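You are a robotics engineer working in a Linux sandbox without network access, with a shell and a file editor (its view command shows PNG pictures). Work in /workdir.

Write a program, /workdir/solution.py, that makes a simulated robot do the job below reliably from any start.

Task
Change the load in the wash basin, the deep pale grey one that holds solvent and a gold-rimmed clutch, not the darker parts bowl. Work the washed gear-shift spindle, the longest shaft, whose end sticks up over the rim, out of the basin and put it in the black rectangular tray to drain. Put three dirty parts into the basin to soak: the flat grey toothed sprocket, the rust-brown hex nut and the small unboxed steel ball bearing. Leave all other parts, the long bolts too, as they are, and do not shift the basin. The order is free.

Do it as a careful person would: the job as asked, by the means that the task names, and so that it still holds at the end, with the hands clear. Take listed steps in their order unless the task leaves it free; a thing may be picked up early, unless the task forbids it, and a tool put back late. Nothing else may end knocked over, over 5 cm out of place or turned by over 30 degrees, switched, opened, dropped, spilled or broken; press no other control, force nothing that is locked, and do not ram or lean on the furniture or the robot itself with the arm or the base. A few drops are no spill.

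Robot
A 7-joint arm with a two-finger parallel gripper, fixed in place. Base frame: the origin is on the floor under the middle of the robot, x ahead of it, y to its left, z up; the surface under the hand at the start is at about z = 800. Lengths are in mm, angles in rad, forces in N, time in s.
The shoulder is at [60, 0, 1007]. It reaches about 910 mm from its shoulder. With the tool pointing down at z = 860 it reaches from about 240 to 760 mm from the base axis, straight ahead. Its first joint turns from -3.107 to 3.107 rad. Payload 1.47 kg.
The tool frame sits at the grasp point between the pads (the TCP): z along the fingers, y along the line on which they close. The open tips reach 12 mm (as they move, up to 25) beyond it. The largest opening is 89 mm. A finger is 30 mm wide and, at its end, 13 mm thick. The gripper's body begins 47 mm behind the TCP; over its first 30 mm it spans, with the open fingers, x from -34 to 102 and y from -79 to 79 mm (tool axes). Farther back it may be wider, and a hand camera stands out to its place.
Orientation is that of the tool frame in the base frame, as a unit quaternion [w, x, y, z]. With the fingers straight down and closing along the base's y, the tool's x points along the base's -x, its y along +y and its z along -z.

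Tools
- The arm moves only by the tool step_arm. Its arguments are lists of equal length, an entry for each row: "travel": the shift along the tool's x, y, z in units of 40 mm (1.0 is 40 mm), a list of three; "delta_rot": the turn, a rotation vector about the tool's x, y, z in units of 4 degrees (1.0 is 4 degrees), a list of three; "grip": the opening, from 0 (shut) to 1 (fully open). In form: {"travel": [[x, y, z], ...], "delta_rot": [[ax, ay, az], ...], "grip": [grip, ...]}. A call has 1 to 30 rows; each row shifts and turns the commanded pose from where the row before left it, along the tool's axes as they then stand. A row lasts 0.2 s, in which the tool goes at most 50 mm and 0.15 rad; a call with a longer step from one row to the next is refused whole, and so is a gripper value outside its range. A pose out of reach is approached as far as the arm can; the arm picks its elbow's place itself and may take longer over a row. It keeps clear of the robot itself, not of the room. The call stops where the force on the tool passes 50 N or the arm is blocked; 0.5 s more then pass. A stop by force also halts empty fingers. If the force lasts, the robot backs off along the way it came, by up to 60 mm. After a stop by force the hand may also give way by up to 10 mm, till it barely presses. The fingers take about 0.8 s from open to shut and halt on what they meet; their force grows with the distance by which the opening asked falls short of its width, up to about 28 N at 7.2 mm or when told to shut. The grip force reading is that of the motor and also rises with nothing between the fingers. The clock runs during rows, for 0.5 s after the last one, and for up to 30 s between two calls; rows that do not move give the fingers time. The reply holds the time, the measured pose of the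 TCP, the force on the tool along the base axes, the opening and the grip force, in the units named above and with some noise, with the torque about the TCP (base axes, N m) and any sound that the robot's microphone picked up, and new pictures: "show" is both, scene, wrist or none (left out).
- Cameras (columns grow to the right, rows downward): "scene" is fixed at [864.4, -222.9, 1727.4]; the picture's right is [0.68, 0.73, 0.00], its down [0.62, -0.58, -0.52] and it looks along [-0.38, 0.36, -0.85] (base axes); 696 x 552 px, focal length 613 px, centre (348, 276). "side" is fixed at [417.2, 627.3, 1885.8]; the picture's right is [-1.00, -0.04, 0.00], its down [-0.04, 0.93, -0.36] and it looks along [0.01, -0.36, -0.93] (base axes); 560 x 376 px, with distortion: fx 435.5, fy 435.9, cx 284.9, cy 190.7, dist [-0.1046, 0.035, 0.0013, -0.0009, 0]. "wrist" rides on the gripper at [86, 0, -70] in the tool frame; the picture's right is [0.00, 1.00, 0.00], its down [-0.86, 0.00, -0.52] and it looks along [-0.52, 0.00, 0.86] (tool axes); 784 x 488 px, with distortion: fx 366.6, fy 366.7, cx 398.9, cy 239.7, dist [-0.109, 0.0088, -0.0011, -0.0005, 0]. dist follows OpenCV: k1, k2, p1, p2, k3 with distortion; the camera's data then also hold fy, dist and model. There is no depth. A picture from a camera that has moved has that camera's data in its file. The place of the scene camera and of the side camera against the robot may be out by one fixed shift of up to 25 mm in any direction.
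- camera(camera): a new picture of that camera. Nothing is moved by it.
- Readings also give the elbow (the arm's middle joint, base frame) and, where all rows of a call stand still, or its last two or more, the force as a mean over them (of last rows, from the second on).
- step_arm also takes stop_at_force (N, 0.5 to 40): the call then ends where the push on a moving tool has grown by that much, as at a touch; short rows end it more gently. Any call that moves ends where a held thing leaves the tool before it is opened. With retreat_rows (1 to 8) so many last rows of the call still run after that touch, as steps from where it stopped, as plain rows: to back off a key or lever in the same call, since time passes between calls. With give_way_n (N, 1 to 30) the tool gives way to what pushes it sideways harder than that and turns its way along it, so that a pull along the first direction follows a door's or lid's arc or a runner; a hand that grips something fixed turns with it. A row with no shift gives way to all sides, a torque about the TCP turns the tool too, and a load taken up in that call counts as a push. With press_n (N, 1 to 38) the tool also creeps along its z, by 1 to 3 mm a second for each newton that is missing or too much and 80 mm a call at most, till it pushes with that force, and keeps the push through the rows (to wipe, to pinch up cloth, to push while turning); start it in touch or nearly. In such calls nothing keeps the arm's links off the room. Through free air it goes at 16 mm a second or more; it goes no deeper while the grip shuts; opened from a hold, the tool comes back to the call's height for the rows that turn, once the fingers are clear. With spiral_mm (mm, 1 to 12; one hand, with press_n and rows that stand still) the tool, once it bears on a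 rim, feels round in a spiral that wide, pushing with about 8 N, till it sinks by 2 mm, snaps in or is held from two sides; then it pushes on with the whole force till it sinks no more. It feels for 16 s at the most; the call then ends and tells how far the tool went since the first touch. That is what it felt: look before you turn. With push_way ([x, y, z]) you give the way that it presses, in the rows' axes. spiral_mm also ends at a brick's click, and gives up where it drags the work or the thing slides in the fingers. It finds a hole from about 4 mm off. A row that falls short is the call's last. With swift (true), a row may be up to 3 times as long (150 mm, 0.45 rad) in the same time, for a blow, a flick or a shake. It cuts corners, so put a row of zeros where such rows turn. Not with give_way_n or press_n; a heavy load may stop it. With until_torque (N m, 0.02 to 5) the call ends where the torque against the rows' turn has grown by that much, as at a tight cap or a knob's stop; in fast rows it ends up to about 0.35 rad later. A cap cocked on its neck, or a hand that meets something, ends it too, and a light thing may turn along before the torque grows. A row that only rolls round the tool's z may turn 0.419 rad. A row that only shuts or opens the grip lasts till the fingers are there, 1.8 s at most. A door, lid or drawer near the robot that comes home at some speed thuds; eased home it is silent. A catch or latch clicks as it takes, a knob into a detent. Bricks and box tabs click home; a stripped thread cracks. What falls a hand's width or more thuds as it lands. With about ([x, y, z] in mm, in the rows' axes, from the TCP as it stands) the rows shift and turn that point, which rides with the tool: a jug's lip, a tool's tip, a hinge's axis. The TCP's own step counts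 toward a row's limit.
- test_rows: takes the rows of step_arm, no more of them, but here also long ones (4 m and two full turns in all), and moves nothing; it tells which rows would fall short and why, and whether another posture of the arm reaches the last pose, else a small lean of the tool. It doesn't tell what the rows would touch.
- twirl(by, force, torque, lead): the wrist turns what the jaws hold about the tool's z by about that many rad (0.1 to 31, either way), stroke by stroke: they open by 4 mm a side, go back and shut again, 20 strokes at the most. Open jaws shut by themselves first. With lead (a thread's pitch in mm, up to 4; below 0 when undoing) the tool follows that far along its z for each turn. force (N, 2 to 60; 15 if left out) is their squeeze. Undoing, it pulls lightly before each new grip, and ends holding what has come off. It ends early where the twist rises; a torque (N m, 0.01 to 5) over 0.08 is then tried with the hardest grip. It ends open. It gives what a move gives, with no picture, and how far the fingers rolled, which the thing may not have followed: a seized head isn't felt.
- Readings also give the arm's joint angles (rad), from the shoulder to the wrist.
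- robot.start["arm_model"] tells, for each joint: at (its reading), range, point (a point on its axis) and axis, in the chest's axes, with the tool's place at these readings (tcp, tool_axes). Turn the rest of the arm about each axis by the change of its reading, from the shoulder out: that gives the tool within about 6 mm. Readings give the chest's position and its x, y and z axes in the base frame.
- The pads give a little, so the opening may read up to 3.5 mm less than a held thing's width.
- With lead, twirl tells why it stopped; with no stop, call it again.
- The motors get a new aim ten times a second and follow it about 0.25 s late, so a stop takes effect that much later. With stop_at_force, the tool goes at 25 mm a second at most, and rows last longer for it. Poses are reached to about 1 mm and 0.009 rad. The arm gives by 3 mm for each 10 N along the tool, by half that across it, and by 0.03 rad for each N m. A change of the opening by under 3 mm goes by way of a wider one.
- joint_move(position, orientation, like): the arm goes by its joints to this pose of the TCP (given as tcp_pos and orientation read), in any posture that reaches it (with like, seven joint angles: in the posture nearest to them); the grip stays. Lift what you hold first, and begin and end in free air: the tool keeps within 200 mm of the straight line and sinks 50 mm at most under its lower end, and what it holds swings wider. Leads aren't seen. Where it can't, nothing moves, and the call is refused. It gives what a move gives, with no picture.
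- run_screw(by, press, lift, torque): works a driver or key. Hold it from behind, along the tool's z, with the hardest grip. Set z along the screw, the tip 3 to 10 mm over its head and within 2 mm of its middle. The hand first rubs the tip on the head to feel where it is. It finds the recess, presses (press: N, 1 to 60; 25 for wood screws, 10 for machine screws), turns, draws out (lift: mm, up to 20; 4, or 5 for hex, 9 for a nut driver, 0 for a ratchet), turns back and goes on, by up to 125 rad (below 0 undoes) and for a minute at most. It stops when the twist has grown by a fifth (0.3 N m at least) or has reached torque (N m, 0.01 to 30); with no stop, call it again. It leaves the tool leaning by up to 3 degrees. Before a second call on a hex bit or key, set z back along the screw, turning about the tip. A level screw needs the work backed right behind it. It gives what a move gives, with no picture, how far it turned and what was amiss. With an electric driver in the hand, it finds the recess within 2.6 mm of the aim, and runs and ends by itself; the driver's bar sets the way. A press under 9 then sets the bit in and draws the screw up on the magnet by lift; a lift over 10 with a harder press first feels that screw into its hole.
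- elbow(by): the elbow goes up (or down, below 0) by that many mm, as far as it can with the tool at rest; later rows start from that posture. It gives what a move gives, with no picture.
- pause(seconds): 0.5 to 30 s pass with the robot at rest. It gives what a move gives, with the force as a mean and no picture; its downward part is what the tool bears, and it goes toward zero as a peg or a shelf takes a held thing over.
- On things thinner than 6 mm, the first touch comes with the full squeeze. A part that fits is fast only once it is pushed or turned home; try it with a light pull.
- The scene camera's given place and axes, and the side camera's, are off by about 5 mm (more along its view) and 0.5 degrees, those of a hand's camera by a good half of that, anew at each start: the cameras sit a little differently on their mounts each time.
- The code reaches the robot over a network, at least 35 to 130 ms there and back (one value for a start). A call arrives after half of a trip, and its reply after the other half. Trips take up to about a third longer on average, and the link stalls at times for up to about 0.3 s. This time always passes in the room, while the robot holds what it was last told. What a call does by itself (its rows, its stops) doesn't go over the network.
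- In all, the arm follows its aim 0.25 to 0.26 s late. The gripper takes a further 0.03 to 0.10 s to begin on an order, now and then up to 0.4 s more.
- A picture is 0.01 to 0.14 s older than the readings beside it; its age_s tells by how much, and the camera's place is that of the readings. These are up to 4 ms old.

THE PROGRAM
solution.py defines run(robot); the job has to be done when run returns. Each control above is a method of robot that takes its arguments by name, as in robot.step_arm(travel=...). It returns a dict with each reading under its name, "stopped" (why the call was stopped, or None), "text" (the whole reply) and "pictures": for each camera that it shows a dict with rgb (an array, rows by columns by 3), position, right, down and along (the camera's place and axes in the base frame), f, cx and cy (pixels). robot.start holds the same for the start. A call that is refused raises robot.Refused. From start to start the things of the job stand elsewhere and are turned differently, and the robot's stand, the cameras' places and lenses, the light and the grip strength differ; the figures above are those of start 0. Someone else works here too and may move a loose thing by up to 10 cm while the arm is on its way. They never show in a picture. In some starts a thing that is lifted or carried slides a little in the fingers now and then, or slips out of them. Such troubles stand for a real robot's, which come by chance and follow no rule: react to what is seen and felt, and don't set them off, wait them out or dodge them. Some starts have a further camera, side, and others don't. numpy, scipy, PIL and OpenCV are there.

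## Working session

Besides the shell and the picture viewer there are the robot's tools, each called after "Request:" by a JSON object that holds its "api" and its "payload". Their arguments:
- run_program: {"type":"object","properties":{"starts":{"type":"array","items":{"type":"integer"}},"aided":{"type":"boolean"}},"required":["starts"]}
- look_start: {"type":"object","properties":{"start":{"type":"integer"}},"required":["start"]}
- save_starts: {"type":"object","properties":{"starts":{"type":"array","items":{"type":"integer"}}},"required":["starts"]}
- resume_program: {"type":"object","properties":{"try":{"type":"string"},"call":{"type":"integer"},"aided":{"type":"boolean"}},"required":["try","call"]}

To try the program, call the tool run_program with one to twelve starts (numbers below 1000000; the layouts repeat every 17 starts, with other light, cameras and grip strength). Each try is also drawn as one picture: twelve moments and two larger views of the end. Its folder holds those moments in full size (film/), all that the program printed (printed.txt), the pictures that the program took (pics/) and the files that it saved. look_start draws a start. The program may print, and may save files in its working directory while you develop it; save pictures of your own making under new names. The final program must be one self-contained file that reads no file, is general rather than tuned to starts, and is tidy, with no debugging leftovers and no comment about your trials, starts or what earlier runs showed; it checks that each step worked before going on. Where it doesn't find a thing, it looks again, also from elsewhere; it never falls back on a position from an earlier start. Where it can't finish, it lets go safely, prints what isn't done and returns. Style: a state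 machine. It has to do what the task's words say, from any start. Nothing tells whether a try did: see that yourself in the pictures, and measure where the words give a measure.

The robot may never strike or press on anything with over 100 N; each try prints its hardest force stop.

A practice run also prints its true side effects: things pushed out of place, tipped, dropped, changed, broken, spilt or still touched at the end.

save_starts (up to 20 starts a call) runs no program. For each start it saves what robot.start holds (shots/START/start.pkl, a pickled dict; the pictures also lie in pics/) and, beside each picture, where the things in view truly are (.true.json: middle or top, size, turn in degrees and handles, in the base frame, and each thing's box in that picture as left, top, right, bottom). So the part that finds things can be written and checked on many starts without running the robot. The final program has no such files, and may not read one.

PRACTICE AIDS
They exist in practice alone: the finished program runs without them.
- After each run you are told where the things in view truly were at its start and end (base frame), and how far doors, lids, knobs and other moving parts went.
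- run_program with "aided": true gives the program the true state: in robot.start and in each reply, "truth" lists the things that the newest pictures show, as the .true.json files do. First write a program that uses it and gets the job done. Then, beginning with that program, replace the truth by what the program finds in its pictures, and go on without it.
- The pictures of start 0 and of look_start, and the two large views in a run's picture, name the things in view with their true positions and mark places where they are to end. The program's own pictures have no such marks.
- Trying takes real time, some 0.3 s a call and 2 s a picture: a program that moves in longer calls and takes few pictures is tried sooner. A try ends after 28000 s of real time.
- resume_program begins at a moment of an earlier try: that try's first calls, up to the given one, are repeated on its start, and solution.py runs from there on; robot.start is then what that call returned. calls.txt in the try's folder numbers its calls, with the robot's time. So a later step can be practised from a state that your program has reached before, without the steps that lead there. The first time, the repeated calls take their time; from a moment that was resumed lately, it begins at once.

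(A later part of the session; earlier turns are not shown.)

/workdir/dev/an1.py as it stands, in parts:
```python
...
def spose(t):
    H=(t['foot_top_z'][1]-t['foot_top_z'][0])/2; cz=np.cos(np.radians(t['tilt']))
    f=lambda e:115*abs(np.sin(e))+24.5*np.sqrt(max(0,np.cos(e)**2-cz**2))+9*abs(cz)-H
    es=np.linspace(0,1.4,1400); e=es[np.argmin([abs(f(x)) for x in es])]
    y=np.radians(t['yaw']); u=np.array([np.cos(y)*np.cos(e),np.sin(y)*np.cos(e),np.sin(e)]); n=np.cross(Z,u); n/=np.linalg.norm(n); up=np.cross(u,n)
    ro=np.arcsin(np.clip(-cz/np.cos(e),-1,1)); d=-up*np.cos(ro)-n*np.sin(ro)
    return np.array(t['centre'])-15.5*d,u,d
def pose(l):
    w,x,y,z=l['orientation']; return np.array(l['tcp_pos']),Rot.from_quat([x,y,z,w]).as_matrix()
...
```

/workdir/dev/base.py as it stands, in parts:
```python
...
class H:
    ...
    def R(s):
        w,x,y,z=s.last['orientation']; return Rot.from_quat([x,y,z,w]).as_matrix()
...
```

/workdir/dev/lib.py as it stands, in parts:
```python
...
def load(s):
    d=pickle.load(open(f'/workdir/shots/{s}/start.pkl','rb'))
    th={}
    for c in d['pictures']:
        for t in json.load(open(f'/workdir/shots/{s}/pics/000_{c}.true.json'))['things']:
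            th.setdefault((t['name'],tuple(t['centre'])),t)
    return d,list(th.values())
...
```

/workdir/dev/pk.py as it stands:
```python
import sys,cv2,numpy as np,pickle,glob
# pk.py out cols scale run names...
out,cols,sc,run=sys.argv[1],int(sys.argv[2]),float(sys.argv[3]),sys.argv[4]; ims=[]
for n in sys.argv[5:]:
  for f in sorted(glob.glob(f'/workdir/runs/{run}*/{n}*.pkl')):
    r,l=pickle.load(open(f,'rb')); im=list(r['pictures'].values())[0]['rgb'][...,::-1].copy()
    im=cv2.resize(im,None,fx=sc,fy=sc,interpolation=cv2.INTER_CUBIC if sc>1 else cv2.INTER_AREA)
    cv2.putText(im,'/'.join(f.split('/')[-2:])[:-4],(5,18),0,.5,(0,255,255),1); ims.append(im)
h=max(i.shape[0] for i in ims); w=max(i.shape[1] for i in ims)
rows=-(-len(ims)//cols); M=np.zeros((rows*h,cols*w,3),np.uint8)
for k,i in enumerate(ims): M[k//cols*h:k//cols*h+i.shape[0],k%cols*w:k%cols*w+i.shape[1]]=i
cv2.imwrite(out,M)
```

```bash
cd /workdir; python3 dev/pk.py dev/a.png 3 .7 005_start9 21 24 26 37 38 39; python3 - <<EOF
import sys; sys.path.insert(0,'dev')
from an1 import *
for s in (1,4,11):
  for f in sorted(glob.glob(f'runs/005_start{s}/*.pkl')):
    r,l=pickle.load(open(f,'rb')); p,R=pose(l); T={t['name']:t for t in r['truth']}; n=f.split('/')[-1]
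    if n[2:-10] in('gripped','off','up','over','touch') and 'gear-shift spindle' in T:
        c,u,d=spose(T['gear-shift spindle']); ut=R.T@u
        print(s,n[2:-10],l['t'],'collar',R.T@(c+53*u-p),'pitch %.1f'%np.degrees(np.arcsin(ut[2])),'yaw %.1f'%np.degrees(np.arcsin(ut[1])),'arm %.0f'%np.degrees(np.arcsin((R.T@d)[1])),'elev %.0f'%np.degrees(np.arcsin(u[2])),'low end',c-115*u,l['opening'])
EOF
```

```text
1 gripped 28.6 collar [-0.06  0.21 14.43] pitch 5.0 yaw 0.1 arm 6 elev 25 low end [766.17  75.05 810.63] 16.7
1 off 32.5 collar [-0.04 -0.25 14.65] pitch 4.8 yaw 0.1 arm 6 elev 26 low end [772.28  70.2  832.07] 16.7
1 up 37.0 collar [-1.13  0.97 16.72] pitch -27.4 yaw 1.4 arm -26 elev 56 low end [821.68  66.85 830.98] 16.6
1 over 41.9 collar [-0.98  1.39 16.49] pitch -26.6 yaw -0.0 arm -23 elev 23 low end [629.1  223.62 902.08] 15.6
1 touch 45.5 collar [-0.87  0.96 17.42] pitch -5.3 yaw 0.6 arm -22 elev 7 low end [606.78 185.83 832.63] 16.1
4 gripped 30.4 collar [ 0.38  0.7  16.39] pitch 5.0 yaw 0.1 arm 6 elev 25 low end [767.17 175.05 810.63] 16.5
4 off 34.3 collar [ 0.25  0.89 16.28] pitch 5.1 yaw 0.1 arm 6 elev 25 low end [774.17 169.05 831.63] 16.5
4 up 38.8 collar [-0.23  0.75 18.12] pitch -30.5 yaw 1.7 arm -26 elev 59 low end [829.31 170.16 826.59] 16.3
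4 over 43.8 collar [-2.06  0.77 20.1 ] pitch -27.3 yaw 0.7 arm -24 elev 24 low end [628.87 324.1  896.38] 15.7
4 touch 47.4 collar [-0.82  0.32 19.42] pitch -3.7 yaw 0.6 arm -22 elev 6 low end [606.11 284.71 834.72] 16.1
11 gripped 28.8 collar [-6.76 -0.   13.79] pitch 17.8 yaw 0.8 arm -6 elev 25 low end [815.11 126.91 809.97] 16.9
11 off 32.8 collar [-6.37  0.94 12.55] pitch 17.0 yaw 0.2 arm -7 elev 26 low end [823.74 119.91 833.75] 16.9
11 up 37.2 collar [-6.91  0.18 15.92] pitch -6.0 yaw 7.3 arm -26 elev 50 low end [852.61 111.55 845.42] 18.3
11 over 42.1 collar [-7.42  0.69 16.28] pitch -14.4 yaw 0.2 arm -23 elev 19 low end [685.5  284.03 911.41] 15.5
11 touch 45.9 collar [-6.92  0.58 15.21] pitch 13.7 yaw 0.3 arm -23 elev 1 low end [649.55 231.67 846.4 ] 15.5
```

View /workdir/dev/a.png

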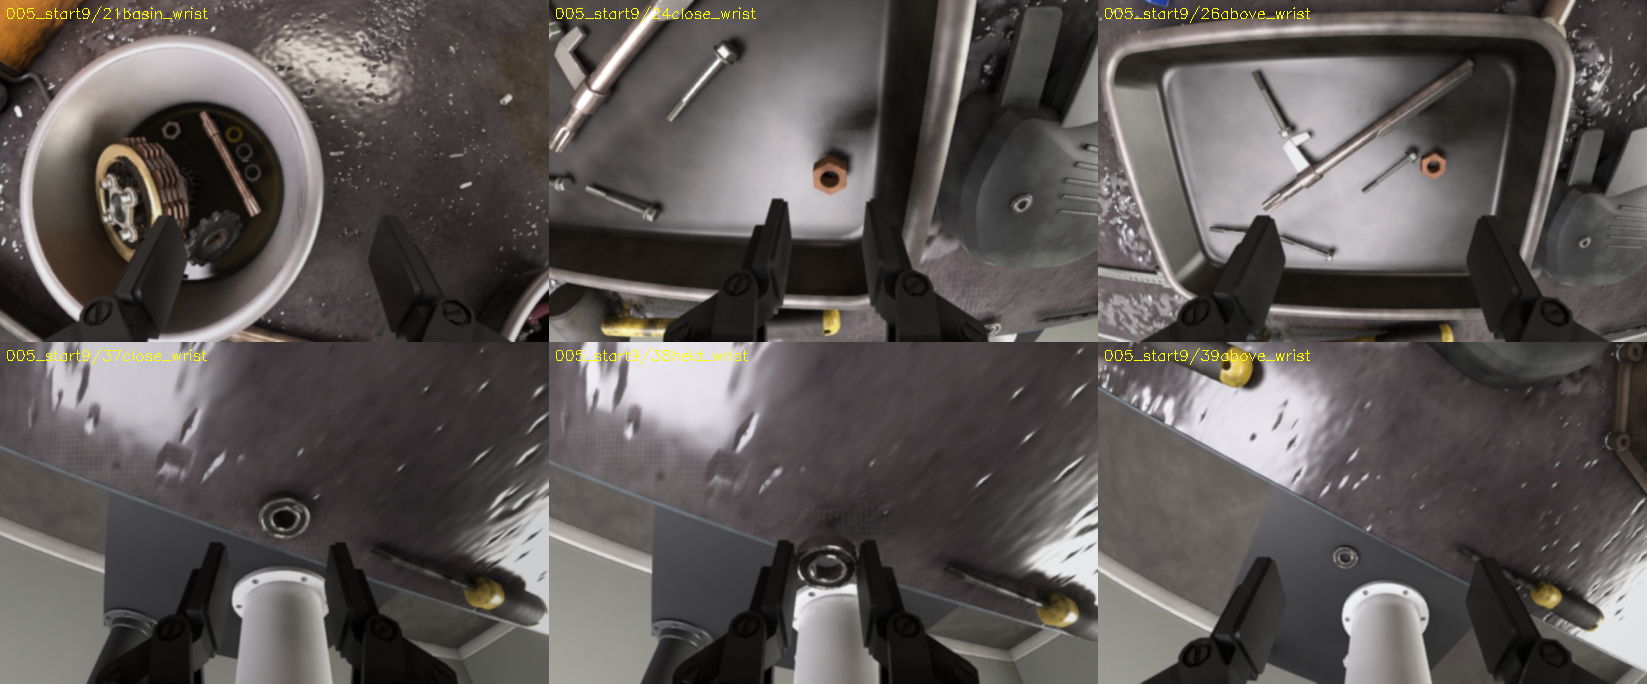

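```bash
cd /workdir && ls -la . dev runs && cat dev/lib.py dev/kin.py dev/base.py
```

```text
.:
total 40
drwxr-xr-x  7 agent agent 4096 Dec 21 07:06 .
drwxr-xr-x 22 root  root  4096 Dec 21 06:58 ..
drwxr-xr-x  2 agent agent 4096 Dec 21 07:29 dev
drwxr-xr-x  2 agent agent 4096 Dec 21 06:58 pics
drwxr-xr-x 13 agent agent 4096 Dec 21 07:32 runs
drwxr-xr-x 19 agent agent 4096 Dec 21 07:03 shots
-rw-r--r--  1 agent agent 9428 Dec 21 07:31 solution.py
drwxr-xr-x  3 agent agent 4096 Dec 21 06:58 start0

dev:
total 14688
drwxr-xr-x 2 agent agent    4096 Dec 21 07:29 .
drwxr-xr-x 7 agent agent    4096 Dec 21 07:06 ..
-rw-r--r-- 1 agent agent 1524020 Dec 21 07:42 a.png
-rw-r--r-- 1 agent agent    1481 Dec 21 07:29 an1.py
-rw-r--r-- 1 agent agent 1783415 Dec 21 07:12 b.png
-rw-r--r-- 1 agent agent    3786 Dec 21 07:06 base.py
-rw-r--r-- 1 agent agent    3069 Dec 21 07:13 geo.py
-rw-r--r-- 1 agent agent    1921 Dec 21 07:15 geo2.py
-rw-r--r-- 1 agent agent     834 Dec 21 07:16 geo3.py
-rw-r--r-- 1 agent agent    1349 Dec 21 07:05 kin.py
-rw-r--r-- 1 agent agent    1850 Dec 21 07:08 lib.py
-rw-r--r-- 1 agent agent 4016765 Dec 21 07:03 m0.png
-rw-r--r-- 1 agent agent 4042591 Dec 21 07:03 m1.png
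-rw-r--r-- 1 agent agent 3609680 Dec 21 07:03 m2.png
-rw-r--r-- 1 agent agent     631 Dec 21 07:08 mont.py
-rw-r--r-- 1 agent agent     770 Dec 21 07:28 pk.py
-rw-r--r-- 1 agent agent    5642 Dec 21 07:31 proto.py

runs:
total 52
drwxr-xr-x 13 agent agent 4096 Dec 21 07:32 .
drwxr-xr-x  7 agent agent 4096 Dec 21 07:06 ..
drwxr-xr-x  4 agent agent 4096 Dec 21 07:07 002_start0
drwxr-xr-x  4 agent agent 4096 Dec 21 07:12 003_start0
drwxr-xr-x  4 agent agent 4096 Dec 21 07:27 004_start0
drwxr-xr-x  4 agent agent 4096 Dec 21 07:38 005_start1
drwxr-xr-x  4 agent agent 4096 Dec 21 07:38 005_start11
drwxr-xr-x  4 agent agent 4096 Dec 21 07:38 005_start12
drwxr-xr-x  4 agent agent 4096 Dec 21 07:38 005_start13
drwxr-xr-x  4 agent agent 4096 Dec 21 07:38 005_start15
drwxr-xr-x  4 agent agent 4096 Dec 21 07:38 005_start3
drwxr-xr-x  4 agent agent 4096 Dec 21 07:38 005_start4
drwxr-xr-x  4 agent agent 4096 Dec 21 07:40 005_start9
import pickle, json, numpy as np, cv2, glob, os
def load(s):
    d=pickle.load(open(f'/workdir/shots/{s}/start.pkl','rb'))
    th={}
    for c in d['pictures']:
        for t in json.load(open(f'/workdir/shots/{s}/pics/000_{c}.true.json'))['things']:
            th.setdefault((t['name'],tuple(t['centre'])),t)
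    return d,list(th.values())
np.set_printoptions(precision=2,suppress=True,linewidth=160)
class Cam:
    def __init__(s,p):
        s.img=p['rgb']; s.o=np.array(p['position'],float); s.M=np.array([p['right'],p['down'],p['along']],float)
        s.K=np.array([[p['f'],0,p['cx']],[0,p.get('fy',p['f']),p['cy']],[0,0,1.]]); s.D=np.array(p.get('dist',[0]*5),float)
    def proj(s,P):
        c=(np.asarray(P,float)-s.o)@s.M.T; x=c[...,0]/c[...,2]; y=c[...,1]/c[...,2]; r=x*x+y*y
        k1,k2,p1,p2,k3=s.D; g=1+r*(k1+r*(k2+r*k3))
        return np.stack([s.K[0,0]*(x*g+2*p1*x*y+p2*(r+2*x*x))+s.K[0,2],s.K[1,1]*(y*g+p1*(r+2*y*y)+2*p2*x*y)+s.K[1,2]],-1)
    def ray(s,uv):
        n=cv2.undistortPointsIter(np.array(uv,float).reshape(-1,1,2),s.K,s.D,None,None,(3,50,1e-6)).reshape(-1,2)
        d=np.c_[n,np.ones(len(n))]@s.M; return d/np.linalg.norm(d,axis=1)[:,None]
    def hit(s,uv,z):
        d=s.ray(uv); return s.o+d*((z-s.o[2])/d[:,2])[:,None]
    def ortho(s,c,half,res,z):
        g=np.arange(-half,half+1e-6,res); X,Y=np.meshgrid(c[0]+g,c[1]-g)
        uv=s.proj(np.stack([X,Y,X*0+z],-1)).astype(np.float32)
        return cv2.remap(s.img,uv[...,0],uv[...,1],cv2.INTER_CUBIC)
def loadpic(path):
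    p=json.load(open(path[:-4]+'.json')); p['rgb']=cv2.imread(path)[...,::-1].copy(); return p
def tri(cams,uvs):
    A=np.zeros((3,3));b=np.zeros(3)
    for c,uv in zip(cams,uvs):
        d=c.ray(uv)[0]; Q=np.eye(3)-np.outer(d,d); A+=Q; b+=Q@c.o
    P=np.linalg.solve(A,b); return P,[np.round(c.proj(P)-uv,1) for c,uv in zip(cams,uvs)]
import numpy as np
from scipy.spatial.transform import Rotation as Rot
from scipy.optimize import least_squares
class Arm:
    def __init__(s, start):
        m=start['arm_model']; s.at=np.array(m['at']); s.rng=np.array(m['range'])
        o=np.array(start['chest position'])
        s.pt=np.array(m['point'])+o; s.ax=np.array(m['axis']); s.ax/=np.linalg.norm(s.ax,axis=1)[:,None]
        s.p0=np.array(m['tcp'])+o; s.R0=Rot.from_matrix(np.array(m['tool_axes']).T).as_matrix()
    def fk(s,q,pts=False):
        R=np.eye(3); t=np.zeros(3); P=[]
        Rs=Rot.from_rotvec(s.ax*(np.array(q)-s.at)[:,None]).as_matrix()
        for i in range(7):
            P.append(R@s.pt[i]+t)
            t=t+R@(s.pt[i]-Rs[i]@s.pt[i]); R=R@Rs[i]
        return (R@s.p0+t,R@s.R0,P) if pts else (R@s.p0+t,R@s.R0)
    def ik(s,p,R,q0):
        def f(q):
            a,B=s.fk(q)
            return np.r_[a-p,200*Rot.from_matrix(B@R.T).as_rotvec(),0.5*q[2]]
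        r=least_squares(f,np.clip(q0,s.rng[:,0]+.03,s.rng[:,1]-.03),bounds=(s.rng[:,0]+.02,s.rng[:,1]-.02))
        return r.x,np.linalg.norm(r.fun[:6])
def tool(az,tilt,roll=0):
    # lean towards az by tilt; roll 0: camera on the far side
    R0=np.array([[1,0,0],[0,-1,0],[0,0,-1.]])
    return Rot.from_euler('z',az).as_matrix()@Rot.from_euler('y',-tilt).as_matrix()@R0@Rot.from_euler('z',roll).as_matrix()
import numpy as np
from scipy.spatial.transform import Rotation as Rot
from scipy.optimize import least_squares
class Arm:
    def __init__(s, start):
        m=start['arm_model']; s.at=np.array(m['at']); s.rng=np.array(m['range'])
        o=np.array(start['chest position'])
        s.pt=np.array(m['point'])+o; s.ax=np.array(m['axis']); s.ax/=np.linalg.norm(s.ax,axis=1)[:,None]
        s.p0=np.array(m['tcp'])+o; s.R0=Rot.from_matrix(np.array(m['tool_axes']).T).as_matrix()
    def fk(s,q,pts=False):
        R=np.eye(3); t=np.zeros(3); P=[]
        Rs=Rot.from_rotvec(s.ax*(np.array(q)-s.at)[:,None]).as_matrix()
        for i in range(7):
            P.append(R@s.pt[i]+t)
            t=t+R@(s.pt[i]-Rs[i]@s.pt[i]); R=R@Rs[i]
        return (R@s.p0+t,R@s.R0,P) if pts else (R@s.p0+t,R@s.R0)
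    def ik(s,p,R,q0):
        def f(q):
            a,B=s.fk(q)
            return np.r_[a-p,200*Rot.from_matrix(B@R.T).as_rotvec(),0.5*q[2]]
        r=least_squares(f,np.clip(q0,s.rng[:,0]+.03,s.rng[:,1]-.03),bounds=(s.rng[:,0]+.02,s.rng[:,1]-.02))
        return r.x,np.linalg.norm(r.fun[:6])
def tool(az,tilt,roll=0):
    # lean towards az by tilt; roll 0: camera on the far side
    R0=np.array([[1,0,0],[0,-1,0],[0,0,-1.]])
    return Rot.from_euler('z',az).as_matrix()@Rot.from_euler('y',-tilt).as_matrix()@R0@Rot.from_euler('z',roll).as_matrix()
import cv2, pickle, json
np.set_printoptions(precision=2,suppress=True,linewidth=160)
def quat(R):
    x,y,z,w=Rot.from_matrix(R).as_quat(); return [float(w),float(x),float(y),float(z)]
class H:
    def __init__(s,robot):
        s.r=robot; s.last=robot.start; s.g=s.last['opening']/89; s.g=min(1,s.g); s.n=0
        s.arm=Arm(robot.start) if 'arm_model' in robot.start else None
    @property
    def p(s): return np.array(s.last['tcp_pos'],float)
    @property
    def R(s):
        w,x,y,z=s.last['orientation']; return Rot.from_quat([x,y,z,w]).as_matrix()
    def rows(s,p,R,step=40,turn=0.12):
        p0,R0=s.p,s.R; rv=Rot.from_matrix(R0.T@R).as_rotvec()
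        n=int(max(1,np.ceil(np.linalg.norm(p-p0)/step),np.ceil(np.linalg.norm(rv)/turn)))
        T=[];D=[]
        for i in range(n):
            Ri=R0@Rot.from_rotvec(rv*i/n).as_matrix()
            T.append((Ri.T@(p-p0)/n/40).tolist()); D.append((rv/n/np.radians(4)).tolist())
        return T,D
    def move(s,p,R=None,g=None,step=40,**k):
        p=np.array(p,float); R=s.R if R is None else R
        if g is not None: s.g=g
        T,D=s.rows(p,R,step)
        for i in range(0,len(T),30):
            s.last=s.r.step_arm(travel=T[i:i+30],delta_rot=D[i:i+30],grip=[s.g]*len(T[i:i+30]),**k)
            if s.last['stopped']: break
        s.rep('move',p,R); return s.last
    def rep(s,w,p=None,R=None):
        l=s.last
        print(w,'t',l['t'],l['tcp_pos'],'err',None if p is None else s.p-p,None if R is None else round(np.degrees(Rot.from_matrix(R.T@s.R).magnitude()),2),'F',l['wrist_force'],'T',l['ft_torque'],'op',l['opening'],l['finger_force'],l['joint angles'],l['stopped'])
    def grip(s,g):
        s.g=g; s.last=s.r.step_arm(travel=[[0,0,0]],delta_rot=[[0,0,0]],grip=[g]); s.rep('grip')
    def jm(s,p,R,like=None):
        p=np.array(p,float)
        k={} if like is None else dict(like=[float(a) for a in like])
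        s.last=s.r.joint_move(position=p.tolist(),orientation=quat(R),**k); s.rep('jm',p,R)
    def test(s,p,R):
        T,D=s.rows(np.array(p,float),R,200,1)
        print('test',p,s.r.test_rows(travel=T,delta_rot=D,grip=[s.g]*len(T))['text'])
    def pic(s,cam='wrist',name=None):
        r=s.r.camera(camera=cam); s.n+=1
        pickle.dump((r,s.last),open(f'{name or s.n}_{cam}.pkl','wb')); return r
def truth(r,name):
    for t in r['truth'] if isinstance(r['truth'],list) else r['truth']['things']:
        if t['name']==name: return t
```

```bash
cd /workdir && cat dev/proto.py; cat dev/geo.py
```

```text
Z=np.array([0,0,1.])
def ext(w): return 12+np.sqrt(55**2-(35.5-(89-w)/2)**2)-42
def frame(az,t,roll): return Rot.from_euler('ZYZ',[az,-t,-roll],degrees=True).as_matrix()@np.diag([1,-1,-1.])
def reach(p,z):
    c=p-247*z-np.array([60,0,1007.]); a=c@z; r=np.linalg.norm(c-a*z)
    return 649-np.hypot(a,r-76)
class G(H):
    def go(s,p,R=None,g=None,step=35,**k):
        p=np.array(p,float); R=s.cR if R is None else R
        if g is not None: s.g=g
        p0,R0=s.cp,s.cR; rv=Rot.from_matrix(R0.T@R).as_rotvec()
        n=int(max(1,np.ceil(np.linalg.norm(p-p0)/step),np.ceil(np.linalg.norm(rv)/.12)))
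        T=[((R0@Rot.from_rotvec(rv*i/n).as_matrix()).T@(p-p0)/n/40).tolist() for i in range(n)]+[[0,0,0]]; D=[(rv/n/np.radians(4)).tolist()]*n+[[0,0,0]]
        s.cp,s.cR=p,R
        for i in range(0,len(T),30):
            s.last=s.r.step_arm(travel=T[i:i+30],delta_rot=D[i:i+30],grip=[s.g]*len(T[i:i+30]),**k)
            if s.last['stopped']:
                f=np.clip((s.p-p0)@(p-p0)/max(1e-6,(p-p0)@(p-p0)),0,1); s.cp=p0+f*(p-p0); s.cR=R0@Rot.from_rotvec(rv*f).as_matrix(); break
        s.rep('go',p,R)
        for l in s.last['text'].split('\n'):
            if not l.startswith(('t:','tcp','orie','wrist','ft_','open','finger','joint','elbow','chest','stopped')): print('   TEXT',l)
        return s.last
    def eye(s,e,az=0,lean=31,name='view'):
        R=frame(az,lean,0); s.go(np.array(e,float)-R@[86,0,-70],R,g=1); s.look(name)
    def look(s,name,cam='wrist'):
        r=s.pic(cam,f'{s.n:02d}{name}')
        for t in r['truth']:
            k=t['name']
            if k in JOB:
                if k in s.th and np.abs(np.subtract(s.th[k]['centre'],t['centre'])).max()>1.5: print('   MOVED',k,s.th[k]['centre'],t['centre'],t['yaw'],t['tilt'])
                s.th[k]=t
    def c(s,k): return np.array(s.th[k]['centre'])
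JOB=('gear-shift spindle','drain tray','front sprocket','wash basin','rusty nut','worn ball bearing')
def run(robot):
    h=G(robot); S=robot.start; h.th={t['name']:t for t in S['truth']}
    b=h.c('wash basin'); b[2]=800; az=np.degrees(np.arctan2(b[1],b[0]-60))
    R=frame(0,31,0); p=np.array([720,0,1280.])-R@[86,0,-70]
    q,e=h.arm.ik(p,R,[0,.3,0,2,0,1,0]); h.jm(p,R,q); h.cp,h.cR=p,R; h.look('survey')
    h.eye([400,-20,1230],0,20,'survey'); h.eye([400,330,1230],15,20,'survey'); h.eye([720,330,1280],15,31,'survey')
    t=h.c('drain tray')
    h.eye([t[0]-10,t[1]+60,1140],0,28,'tray'); h.eye([t[0]-10,t[1]-60,1140],0,28,'tray')
    for d,ti in (((-70,70,290),35),((-25,-10,290),35),((10,-90,270),40)):
        h.eye(b+d,az,ti,'basin')
    # spindle
    u=np.array([.582,.693,.426]); u/=np.linalg.norm(u); n=np.cross(Z,u); n/=np.linalg.norm(n); up=np.cross(u,n)
    b0=h.c('gear-shift spindle')-15.5*np.array([.574,-.006,-.819])-115*u
    s,dep,pit,ro=(177,16.5,17.5,30) if b[0]>830 else (168,15,5,20)
    z0=-up*np.cos(ro/57.3)-n*np.sin(ro/57.3); y=np.cross(z0,u); z=z0*np.cos(pit/57.3)+u*np.sin(pit/57.3); R=np.c_[np.cross(y,z),y,z]
    g=b0+u*s; p=g-z*dep
    h.go(p-z*70,R,g=30/89); h.look('pre')
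    h.go(p-z*25,R)
    h.go(p,R,step=5,stop_at_force=4)
    h.grip(0); h.look('gripped'); hz=np.array([u[0],u[1],0]); hz/=np.linalg.norm(hz)
    h.go(p-n*1+Z*8,R,step=2)
    h.go(p-n*8+Z*22,R,step=3); h.look('off')
    h.go(p-n*20+Z*50-hz*8,R,step=5)
    h.go(p-n*25+Z*90-hz*35,R,step=8); h.look('up')
    h.go(p-n*15+Z*120-np.array([70,10,0]),R,step=15)
    # to the tray
    ut=R.T@u; arm=R.T@np.array([.574,-.006,-.819])
    yaw=np.radians(122); U=np.array([np.cos(yaw),np.sin(yaw),0]); U[2]=U[0]*.063; U/=np.linalg.norm(U); N=np.cross(Z,U); N/=np.linalg.norm(N); UP=np.cross(U,N)
    A=-UP*np.cos(np.radians(45))-N*np.sin(np.radians(45))
    R2=Rot.align_vectors([U,A],[ut,arm])[0].as_matrix(); print('tool z',R2[:,2])
    mid=t+[38,-28,0]; mid[2]=813+30
    p2=mid+U*(s-115)-R2[:,2]*dep
    h.go([p2[0],p2[1],980],R2); h.look('over')
    h.go(p2+Z*15,R2,step=15)
    h.go(p2-Z*25,R2,step=4,stop_at_force=2); h.look('touch')
    h.grip(34/89)
    h.go(h.p-h.R[:,2]*40+Z*20,step=10)
    h.go(h.p+Z*60); h.eye([t[0]-10,t[1]+60,1140],0,28,'tray'); h.eye([t[0]-10,t[1]-60,1140],0,28,'tray')
    for name,D,th,rel in (('front sprocket',58,7,((-33,-40),70,73.5,37,10)),('rusty nut',21,12,((62,30),66,22,44,15)),('worn ball bearing',32,9,((55,18),70,22,44,15))):
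        for tries in range(3):
            c=h.c(name); yaw=0 if name!='worn ball bearing' else np.degrees(np.arctan2(c[1],c[0]-60))
            R=frame(yaw,3.6 if name!='worn ball bearing' else -5 if np.hypot(*c[:2])<245 else 0,0); z=R[:,2]
            w=D+16
            h.eye([c[0]+70,c[1]+50,1040],yaw,12,'above'); c=h.c(name); h.eye([c[0]+70,c[1]-50,1040],yaw,12,'above')
            c=h.c(name); h.go(c-z*70,R,g=w/89); h.look('close')
            c=h.c(name); floor=c+z*th/2
            h.go(floor-z*(ext(w)+8),R,step=15)
            h.go(floor-z*(ext(w)-5),R,step=3,stop_at_force=3); print('touch at',(floor-h.p)@z-ext(w), h.last['text'].split('\n')[:2])
            h.go(h.p-z*(ext(D)-ext(w)+1.5),R)
            h.grip(0); h.go(h.p+Z*25,step=8); h.look('held')
            h.go([c[0],c[1],930],step=20)
            if h.last['opening']>D-6: break
        xy,hh,a,ti,ro=rel; R=frame(a,ti,ro); p=b+[*xy,hh]-R[:,2]*ext(D)
        h.go([600,t[1]-80,950],frame(20,20,0))
        h.go(p+[-15,0,75],R)
        h.go(p,R,step=8,stop_at_force=3)
        h.grip((D+6)/89); print(h.last['text'].split('\n')[-3:])
        h.go(p+[-15,0,75],R,step=15)
        h.go(b+(-30,0,220),frame(az,35,0)); h.eye(b+(10,-90,270),az,40,'basin')
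        h.go([600,t[1]-80,1000],frame(20,20,0))
    h.eye([720,330,1280],15,31,'survey')
    print('\n'*2500)
import numpy as np, sys
sys.path.insert(0,'/workdir/dev')
from scipy.spatial.transform import Rotation as Rot
from scipy.optimize import minimize
np.set_printoptions(precision=2,suppress=True,linewidth=200)
def ext(w): return 12+np.sqrt(55**2-(35.5-(89-w)/2)**2)-42
def box(x,y,z,s=7):
    g=[np.linspace(a,b,int(np.ceil(abs(b-a)/s))+1) for a,b in (x,y,z)]
    P=np.stack(np.meshgrid(*g,indexing='ij'),-1); m=np.ones(P.shape[:3],bool); m[1:-1,1:-1,1:-1]=False
    return P[m]
def hand(w):
    t=ext(w); h=w/2
    parts=[box((-16,16),(h,h+7),(t-45,t)),box((-11,11),(h+7,h+13),(t-45,t-8)),box((-15,15),(h,h+20),(t-54,t-40)),box((-13,13),(h+10,h+34),(t-68,t-52)),
           box((-7,7),(62,79),(-62,-42)),box((-7,7),(52,86),(-88,-60))]
    P=np.vstack(parts); P=np.vstack([P,P*[1,-1,1]])
    body=box((-1,1),(-53,53),(-150,-47),8)[:, :]
    B=box((-23,23),(-53,53),(-150,-47),8); B[:,0]*=1+(-47-B[:,2])/103*0.65
    return np.vstack([P,B,box((-57,-33),(-15,15),(-122,-80)),box((74,112),(-16,16),(-100,-64)),box((-40,40),(-40,40),(-260,-150),20)])
def cyl(P,c,ax,r,h):
    d=P-c; a=d@ax; rr=np.sqrt(np.maximum((d*d).sum(-1)-a*a,0)); q=np.stack([rr-r,np.abs(a)-h],-1)
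    return np.linalg.norm(np.maximum(q,0),axis=-1)+np.minimum(q.max(-1),0)
def seg2(q,a,b):
    a=np.array(a,float);b=np.array(b,float); t=np.clip((q-a)@(b-a)/((b-a)@(b-a)),0,1); return np.linalg.norm(q-a-t[...,None]*(b-a),axis=-1)
def basin(P):
    q=np.stack([np.hypot(P[...,0],P[...,1]),P[...,2]],-1)
    return np.minimum(np.minimum(seg2(q,(90,2),(111,88))-2,seg2(q,(114,87),(117,87))-5),P[...,2]-4)
ax=np.array([-.433,.418,.799])
def clutch(P): return np.minimum(cyl(P,np.array([-26,29,49.]),ax,55,15.5),cyl(P,np.array([-26,29,49.])+ax*12,ax,28,13))
Z=np.array([0,0,1.])
def small(P):
    return np.min([cyl(P,np.array([36,-56,16.]),Z,8,12),cyl(P,np.array([53,-41,16.]),Z,8,12),cyl(P,np.array([-3,7,21.]),Z,21,17),cyl(P,np.array([39,-26,10.]),np.array([.669,.743,0]),7,61)],0)
def reach(p,z):
    c=p-247*z-np.array([60,0,1007.]); a=c@z; r=np.linalg.norm(c-a*z)
    return 649-np.hypot(a,r-76)
def frame(az,t,roll):
    return Rot.from_euler('ZYZ',[az,-t,-roll]).as_matrix()@np.diag([1,-1,-1.])
if __name__=='__main__':
    b0=np.array([-41,-80,6.]); top=np.array([94,77,102.]); u=(top-b0)/np.linalg.norm(top-b0); n=np.cross(Z,u); n/=np.linalg.norm(n); up=np.cross(u,n)
    for B in [(804,156),(804,206),(804,256),(854,206),(854,256)]:
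      B=np.array([*B,800.]); H=hand(32)
      for s in (140,150,160,172,185,200):
        best=[]
        for pit in range(-5,60,3):
          for ro in range(-10,50,4):
            z0=-up*np.cos(np.radians(ro))-n*np.sin(np.radians(ro)); y=np.cross(z0,u)
            z=z0*np.cos(np.radians(pit))+u*np.sin(np.radians(pit)); R=np.c_[np.cross(y,z),y,z]
            p=b0+u*s-z*13
            re=reach(p+B,z)
            if re<5: continue
            P=p+H@R.T; c=min(basin(P).min(),clutch(P).min())
            best.append((round(min(c,12)-pit*.1-abs(ro)*.03,1),round(c,1),pit,ro,round(re)))
        print(B[:2],s,[tuple(map(float,b)) for b in sorted(best)[::-1][:2]])
```

View /workdir/start0/pics/000_scene.png

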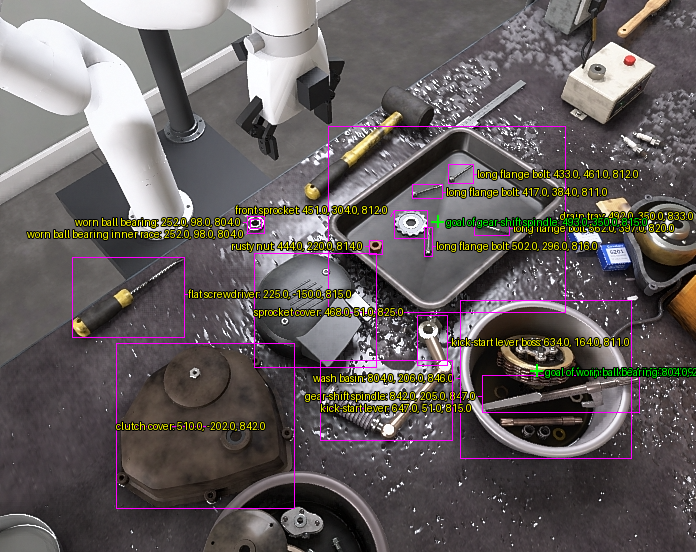

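```bash
cd /workdir && cat dev/pk.py dev/an1.py dev/geo2.py dev/geo3.py; ls runs/005_start1 | head -80; python dev/pk.py dev/a.png 3 0.8 runs/005_start1/ 00 01 02 03 04 05 06 07 08
```

```text
import sys,cv2,numpy as np,pickle,glob
# pk.py out cols scale run names...
out,cols,sc,run=sys.argv[1],int(sys.argv[2]),float(sys.argv[3]),sys.argv[4]; ims=[]
for n in sys.argv[5:]:
  for f in sorted(glob.glob(f'/workdir/runs/{run}*/{n}*.pkl')):
    r,l=pickle.load(open(f,'rb')); im=list(r['pictures'].values())[0]['rgb'][...,::-1].copy()
    im=cv2.resize(im,None,fx=sc,fy=sc,interpolation=cv2.INTER_CUBIC if sc>1 else cv2.INTER_AREA)
    cv2.putText(im,'/'.join(f.split('/')[-2:])[:-4],(5,18),0,.5,(0,255,255),1); ims.append(im)
h=max(i.shape[0] for i in ims); w=max(i.shape[1] for i in ims)
rows=-(-len(ims)//cols); M=np.zeros((rows*h,cols*w,3),np.uint8)
for k,i in enumerate(ims): M[k//cols*h:k//cols*h+i.shape[0],k%cols*w:k%cols*w+i.shape[1]]=i
cv2.imwrite(out,M)
from lib import *
from geo2 import *
from scipy.optimize import fsolve
def spose(t):
    H=(t['foot_top_z'][1]-t['foot_top_z'][0])/2; cz=np.cos(np.radians(t['tilt']))
    f=lambda e:115*abs(np.sin(e))+24.5*np.sqrt(max(0,np.cos(e)**2-cz**2))+9*abs(cz)-H
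    es=np.linspace(0,1.4,1400); e=es[np.argmin([abs(f(x)) for x in es])]
    y=np.radians(t['yaw']); u=np.array([np.cos(y)*np.cos(e),np.sin(y)*np.cos(e),np.sin(e)]); n=np.cross(Z,u); n/=np.linalg.norm(n); up=np.cross(u,n)
    ro=np.arcsin(np.clip(-cz/np.cos(e),-1,1)); d=-up*np.cos(ro)-n*np.sin(ro)
    return np.array(t['centre'])-15.5*d,u,d
def pose(l):
    w,x,y,z=l['orientation']; return np.array(l['tcp_pos']),Rot.from_quat([x,y,z,w]).as_matrix()
if __name__=='__main__':
  for f in sorted(glob.glob(f'../runs/{sys.argv[1]}*/*.pkl')):
    r,l=pickle.load(open(f,'rb')); p,R=pose(l); T={t['name']:t for t in r['truth']}; n=f.split('/')[-1]
    if 9<=int(n[:2])<=18 and 'gear-shift spindle' in T:
        c,u,d=spose(T['gear-shift spindle']); ut=R.T@u
        print(n,'collar',R.T@(c+53*u-p),'u',ut,'pitch %.1f'%np.degrees(np.arcsin(ut[2])),'d',R.T@d,'elev %.1f'%np.degrees(np.arcsin(u[2])),l['opening'],l['wrist_force'],l['ft_torque'])
    if 'inbasin' in n:
        b=np.array(T['wash basin']['centre'])-[0,0,46]; H=hand(l['opening']); P=p-b+H@R.T
        print(n,[(round(float(g(P).min()),1),H[g(P).argmin()]) for g in (basin,clutch,small)],l['wrist_force'],R.T@l['wrist_force'],R.T@l['ft_torque'], T.get('clutch pack'))
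from geo import *
import geo
HULL=True
def hand(w):
    t=ext(w); h=w/2; P=[]
    for d in np.arange(0,69,5.):
        out=(6.5+d*.45) if HULL else np.interp(d,[0,7,8,40,54,61,68],[6.5,6.5,13,13,30,34,30])
        inn=max(0,d-48)*1.0
        for x in (-15,-8,0,8,15): P+= [(x,h+inn,t-d)]
        for x in (-1,-.5,0,.5,1): P+=[(x*11,h+out,t-d),(x*15,h+out*.5,t-d)]
    P=np.vstack([P,box((-7,7),(62,79),(-62,-42)),box((-7,7),(52,86),(-88,-60))]); P=np.vstack([P,P*[1,-1,1]])
    B=box((-23,23),(-53,53),(-150,-47),8); B[:,0]*=1+(-47-B[:,2])/103*0.65
    return np.vstack([P,B,box((-57,-33),(-15,15),(-122,-80)),box((74,112),(-16,16),(-100,-64)),box((-40,40),(-40,40),(-260,-150),20)])
cc=np.array([-26,29,49.])
def clutch(P): return np.min([cyl(P,cc-4.5*ax,ax,55,11),cyl(P,cc,ax,52,13),cyl(P,cc+ax*12,ax,28,13)],0)
if __name__=='__main__':
    u=np.array([.582,.693,.426]); u/=np.linalg.norm(u); b0=np.array([29.1,-.9,59.7])-115*u;  n=np.cross(Z,u); n/=np.linalg.norm(n); up=np.cross(u,n)
    rng=np.random.default_rng(0)
    for HULL in (True,False):
     for B in [(804,156),(804,256),(854,206),(854,256)]:
      B=np.array([*B,800.]); H=hand(28)
      for yawmax in (0.01,8):
        def pose(v):
            s,dep,pit,ro,ya=v
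            z0=-up*np.cos(ro/57.3)-n*np.sin(ro/57.3); y=np.cross(z0,u)
            z=z0*np.cos(pit/57.3)+u*np.sin(pit/57.3); R=np.c_[np.cross(y,z),y,z]@Rot.from_euler('z',ya/57.3).as_matrix()
            return b0+u*s-z*dep,R
        def ev(v):
            p,R=pose(v); P=p+H@R.T; return basin(P).min(),clutch(P).min(),reach(p+B,R[:,2])
        def f(v):
            a,b,c=ev(v); return -min(a,b,c+2,9)+.03*abs(v[2])+.01*abs(v[3])+.03*abs(v[0]-168)
        from scipy.optimize import differential_evolution as de
        r=de(f,[(140,200),(10,17),(-10,50),(-20,50),(-yawmax,yawmax)],seed=0,maxiter=60,popsize=10,polish=False)
        print(HULL,B[:2],r.x,np.array(ev(r.x)),pose(r.x)[1][:,2])
from geo2 import *
import geo2
from scipy.optimize import differential_evolution as de
for B in [(804,206),(854,206)]:
  B=np.array([*B,800.])
  for name,D in (('spr',60),('brg',32)):
    H=hand(D+6); t=np.linspace(0,6.28,16)
    part=np.c_[D/2*np.cos(t),D/2*np.sin(t),t*0+ext(D)+1]
    H=np.vstack([H,part])
    for xy in [(-35,-42),(-15,-50),(0,-35),(20,-15),(45,10),(60,35),(35,62)]:
        def ev(v):
            h,az,ti,ro=v; R=frame(az/57.3,ti/57.3,ro/57.3); p=np.array([*xy,h])-R[:,2]*ext(D); P=p+H@R.T
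            return basin(P).min(),clutch(P).min(),small(P).min(),reach(p+B,R[:,2])
        def f(v):
            a,b,c,d=ev(v); return v[0]+10*(max(0,4-min(a,b,d))+max(0,1-c))
        r=de(f,[(4,120),(-60,100),(0,70),(-120,120)],seed=0,maxiter=40,popsize=10,polish=False)
        print(B[:2],name,xy,r.x,np.array(ev(r.x)))
00survey_wrist.pkl
01survey_wrist.pkl
02survey_wrist.pkl
03survey_wrist.pkl
04tray_wrist.pkl
05tray_wrist.pkl
06basin_wrist.pkl
07basin_wrist.pkl
08basin_wrist.pkl
09pre_wrist.pkl
10gripped_wrist.pkl
11off_wrist.pkl
12up_wrist.pkl
13over_wrist.pkl
14touch_wrist.pkl
15tray_wrist.pkl
16tray_wrist.pkl
17above_wrist.pkl
18above_wrist.pkl
19close_wrist.pkl
20held_wrist.pkl
21basin_wrist.pkl
22above_wrist.pkl
23above_wrist.pkl
24close_wrist.pkl
25held_wrist.pkl
26basin_wrist.pkl
27above_wrist.pkl
28above_wrist.pkl
29close_wrist.pkl
30held_wrist.pkl
31above_wrist.pkl
32above_wrist.pkl
33close_wrist.pkl
34held_wrist.pkl
35above_wrist.pkl
36above_wrist.pkl
37close_wrist.pkl
38held_wrist.pkl
39basin_wrist.pkl
40survey_wrist.pkl
calls.txt
film
film.png
pics
printed.txt
solution.pyTraceback (most recent call last):
  File "/workdir/dev/pk.py", line 9, in <module>
    h=max(i.shape[0] for i in ims); w=max(i.shape[1] for i in ims)
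ValueError: max() iterable argument is empty
```

```bash
cd /workdir && python dev/pk.py dev/a.png 3 0.85 005_start3 00 01 02 03 04 05 06 07 08
```

```text
(no output)
```

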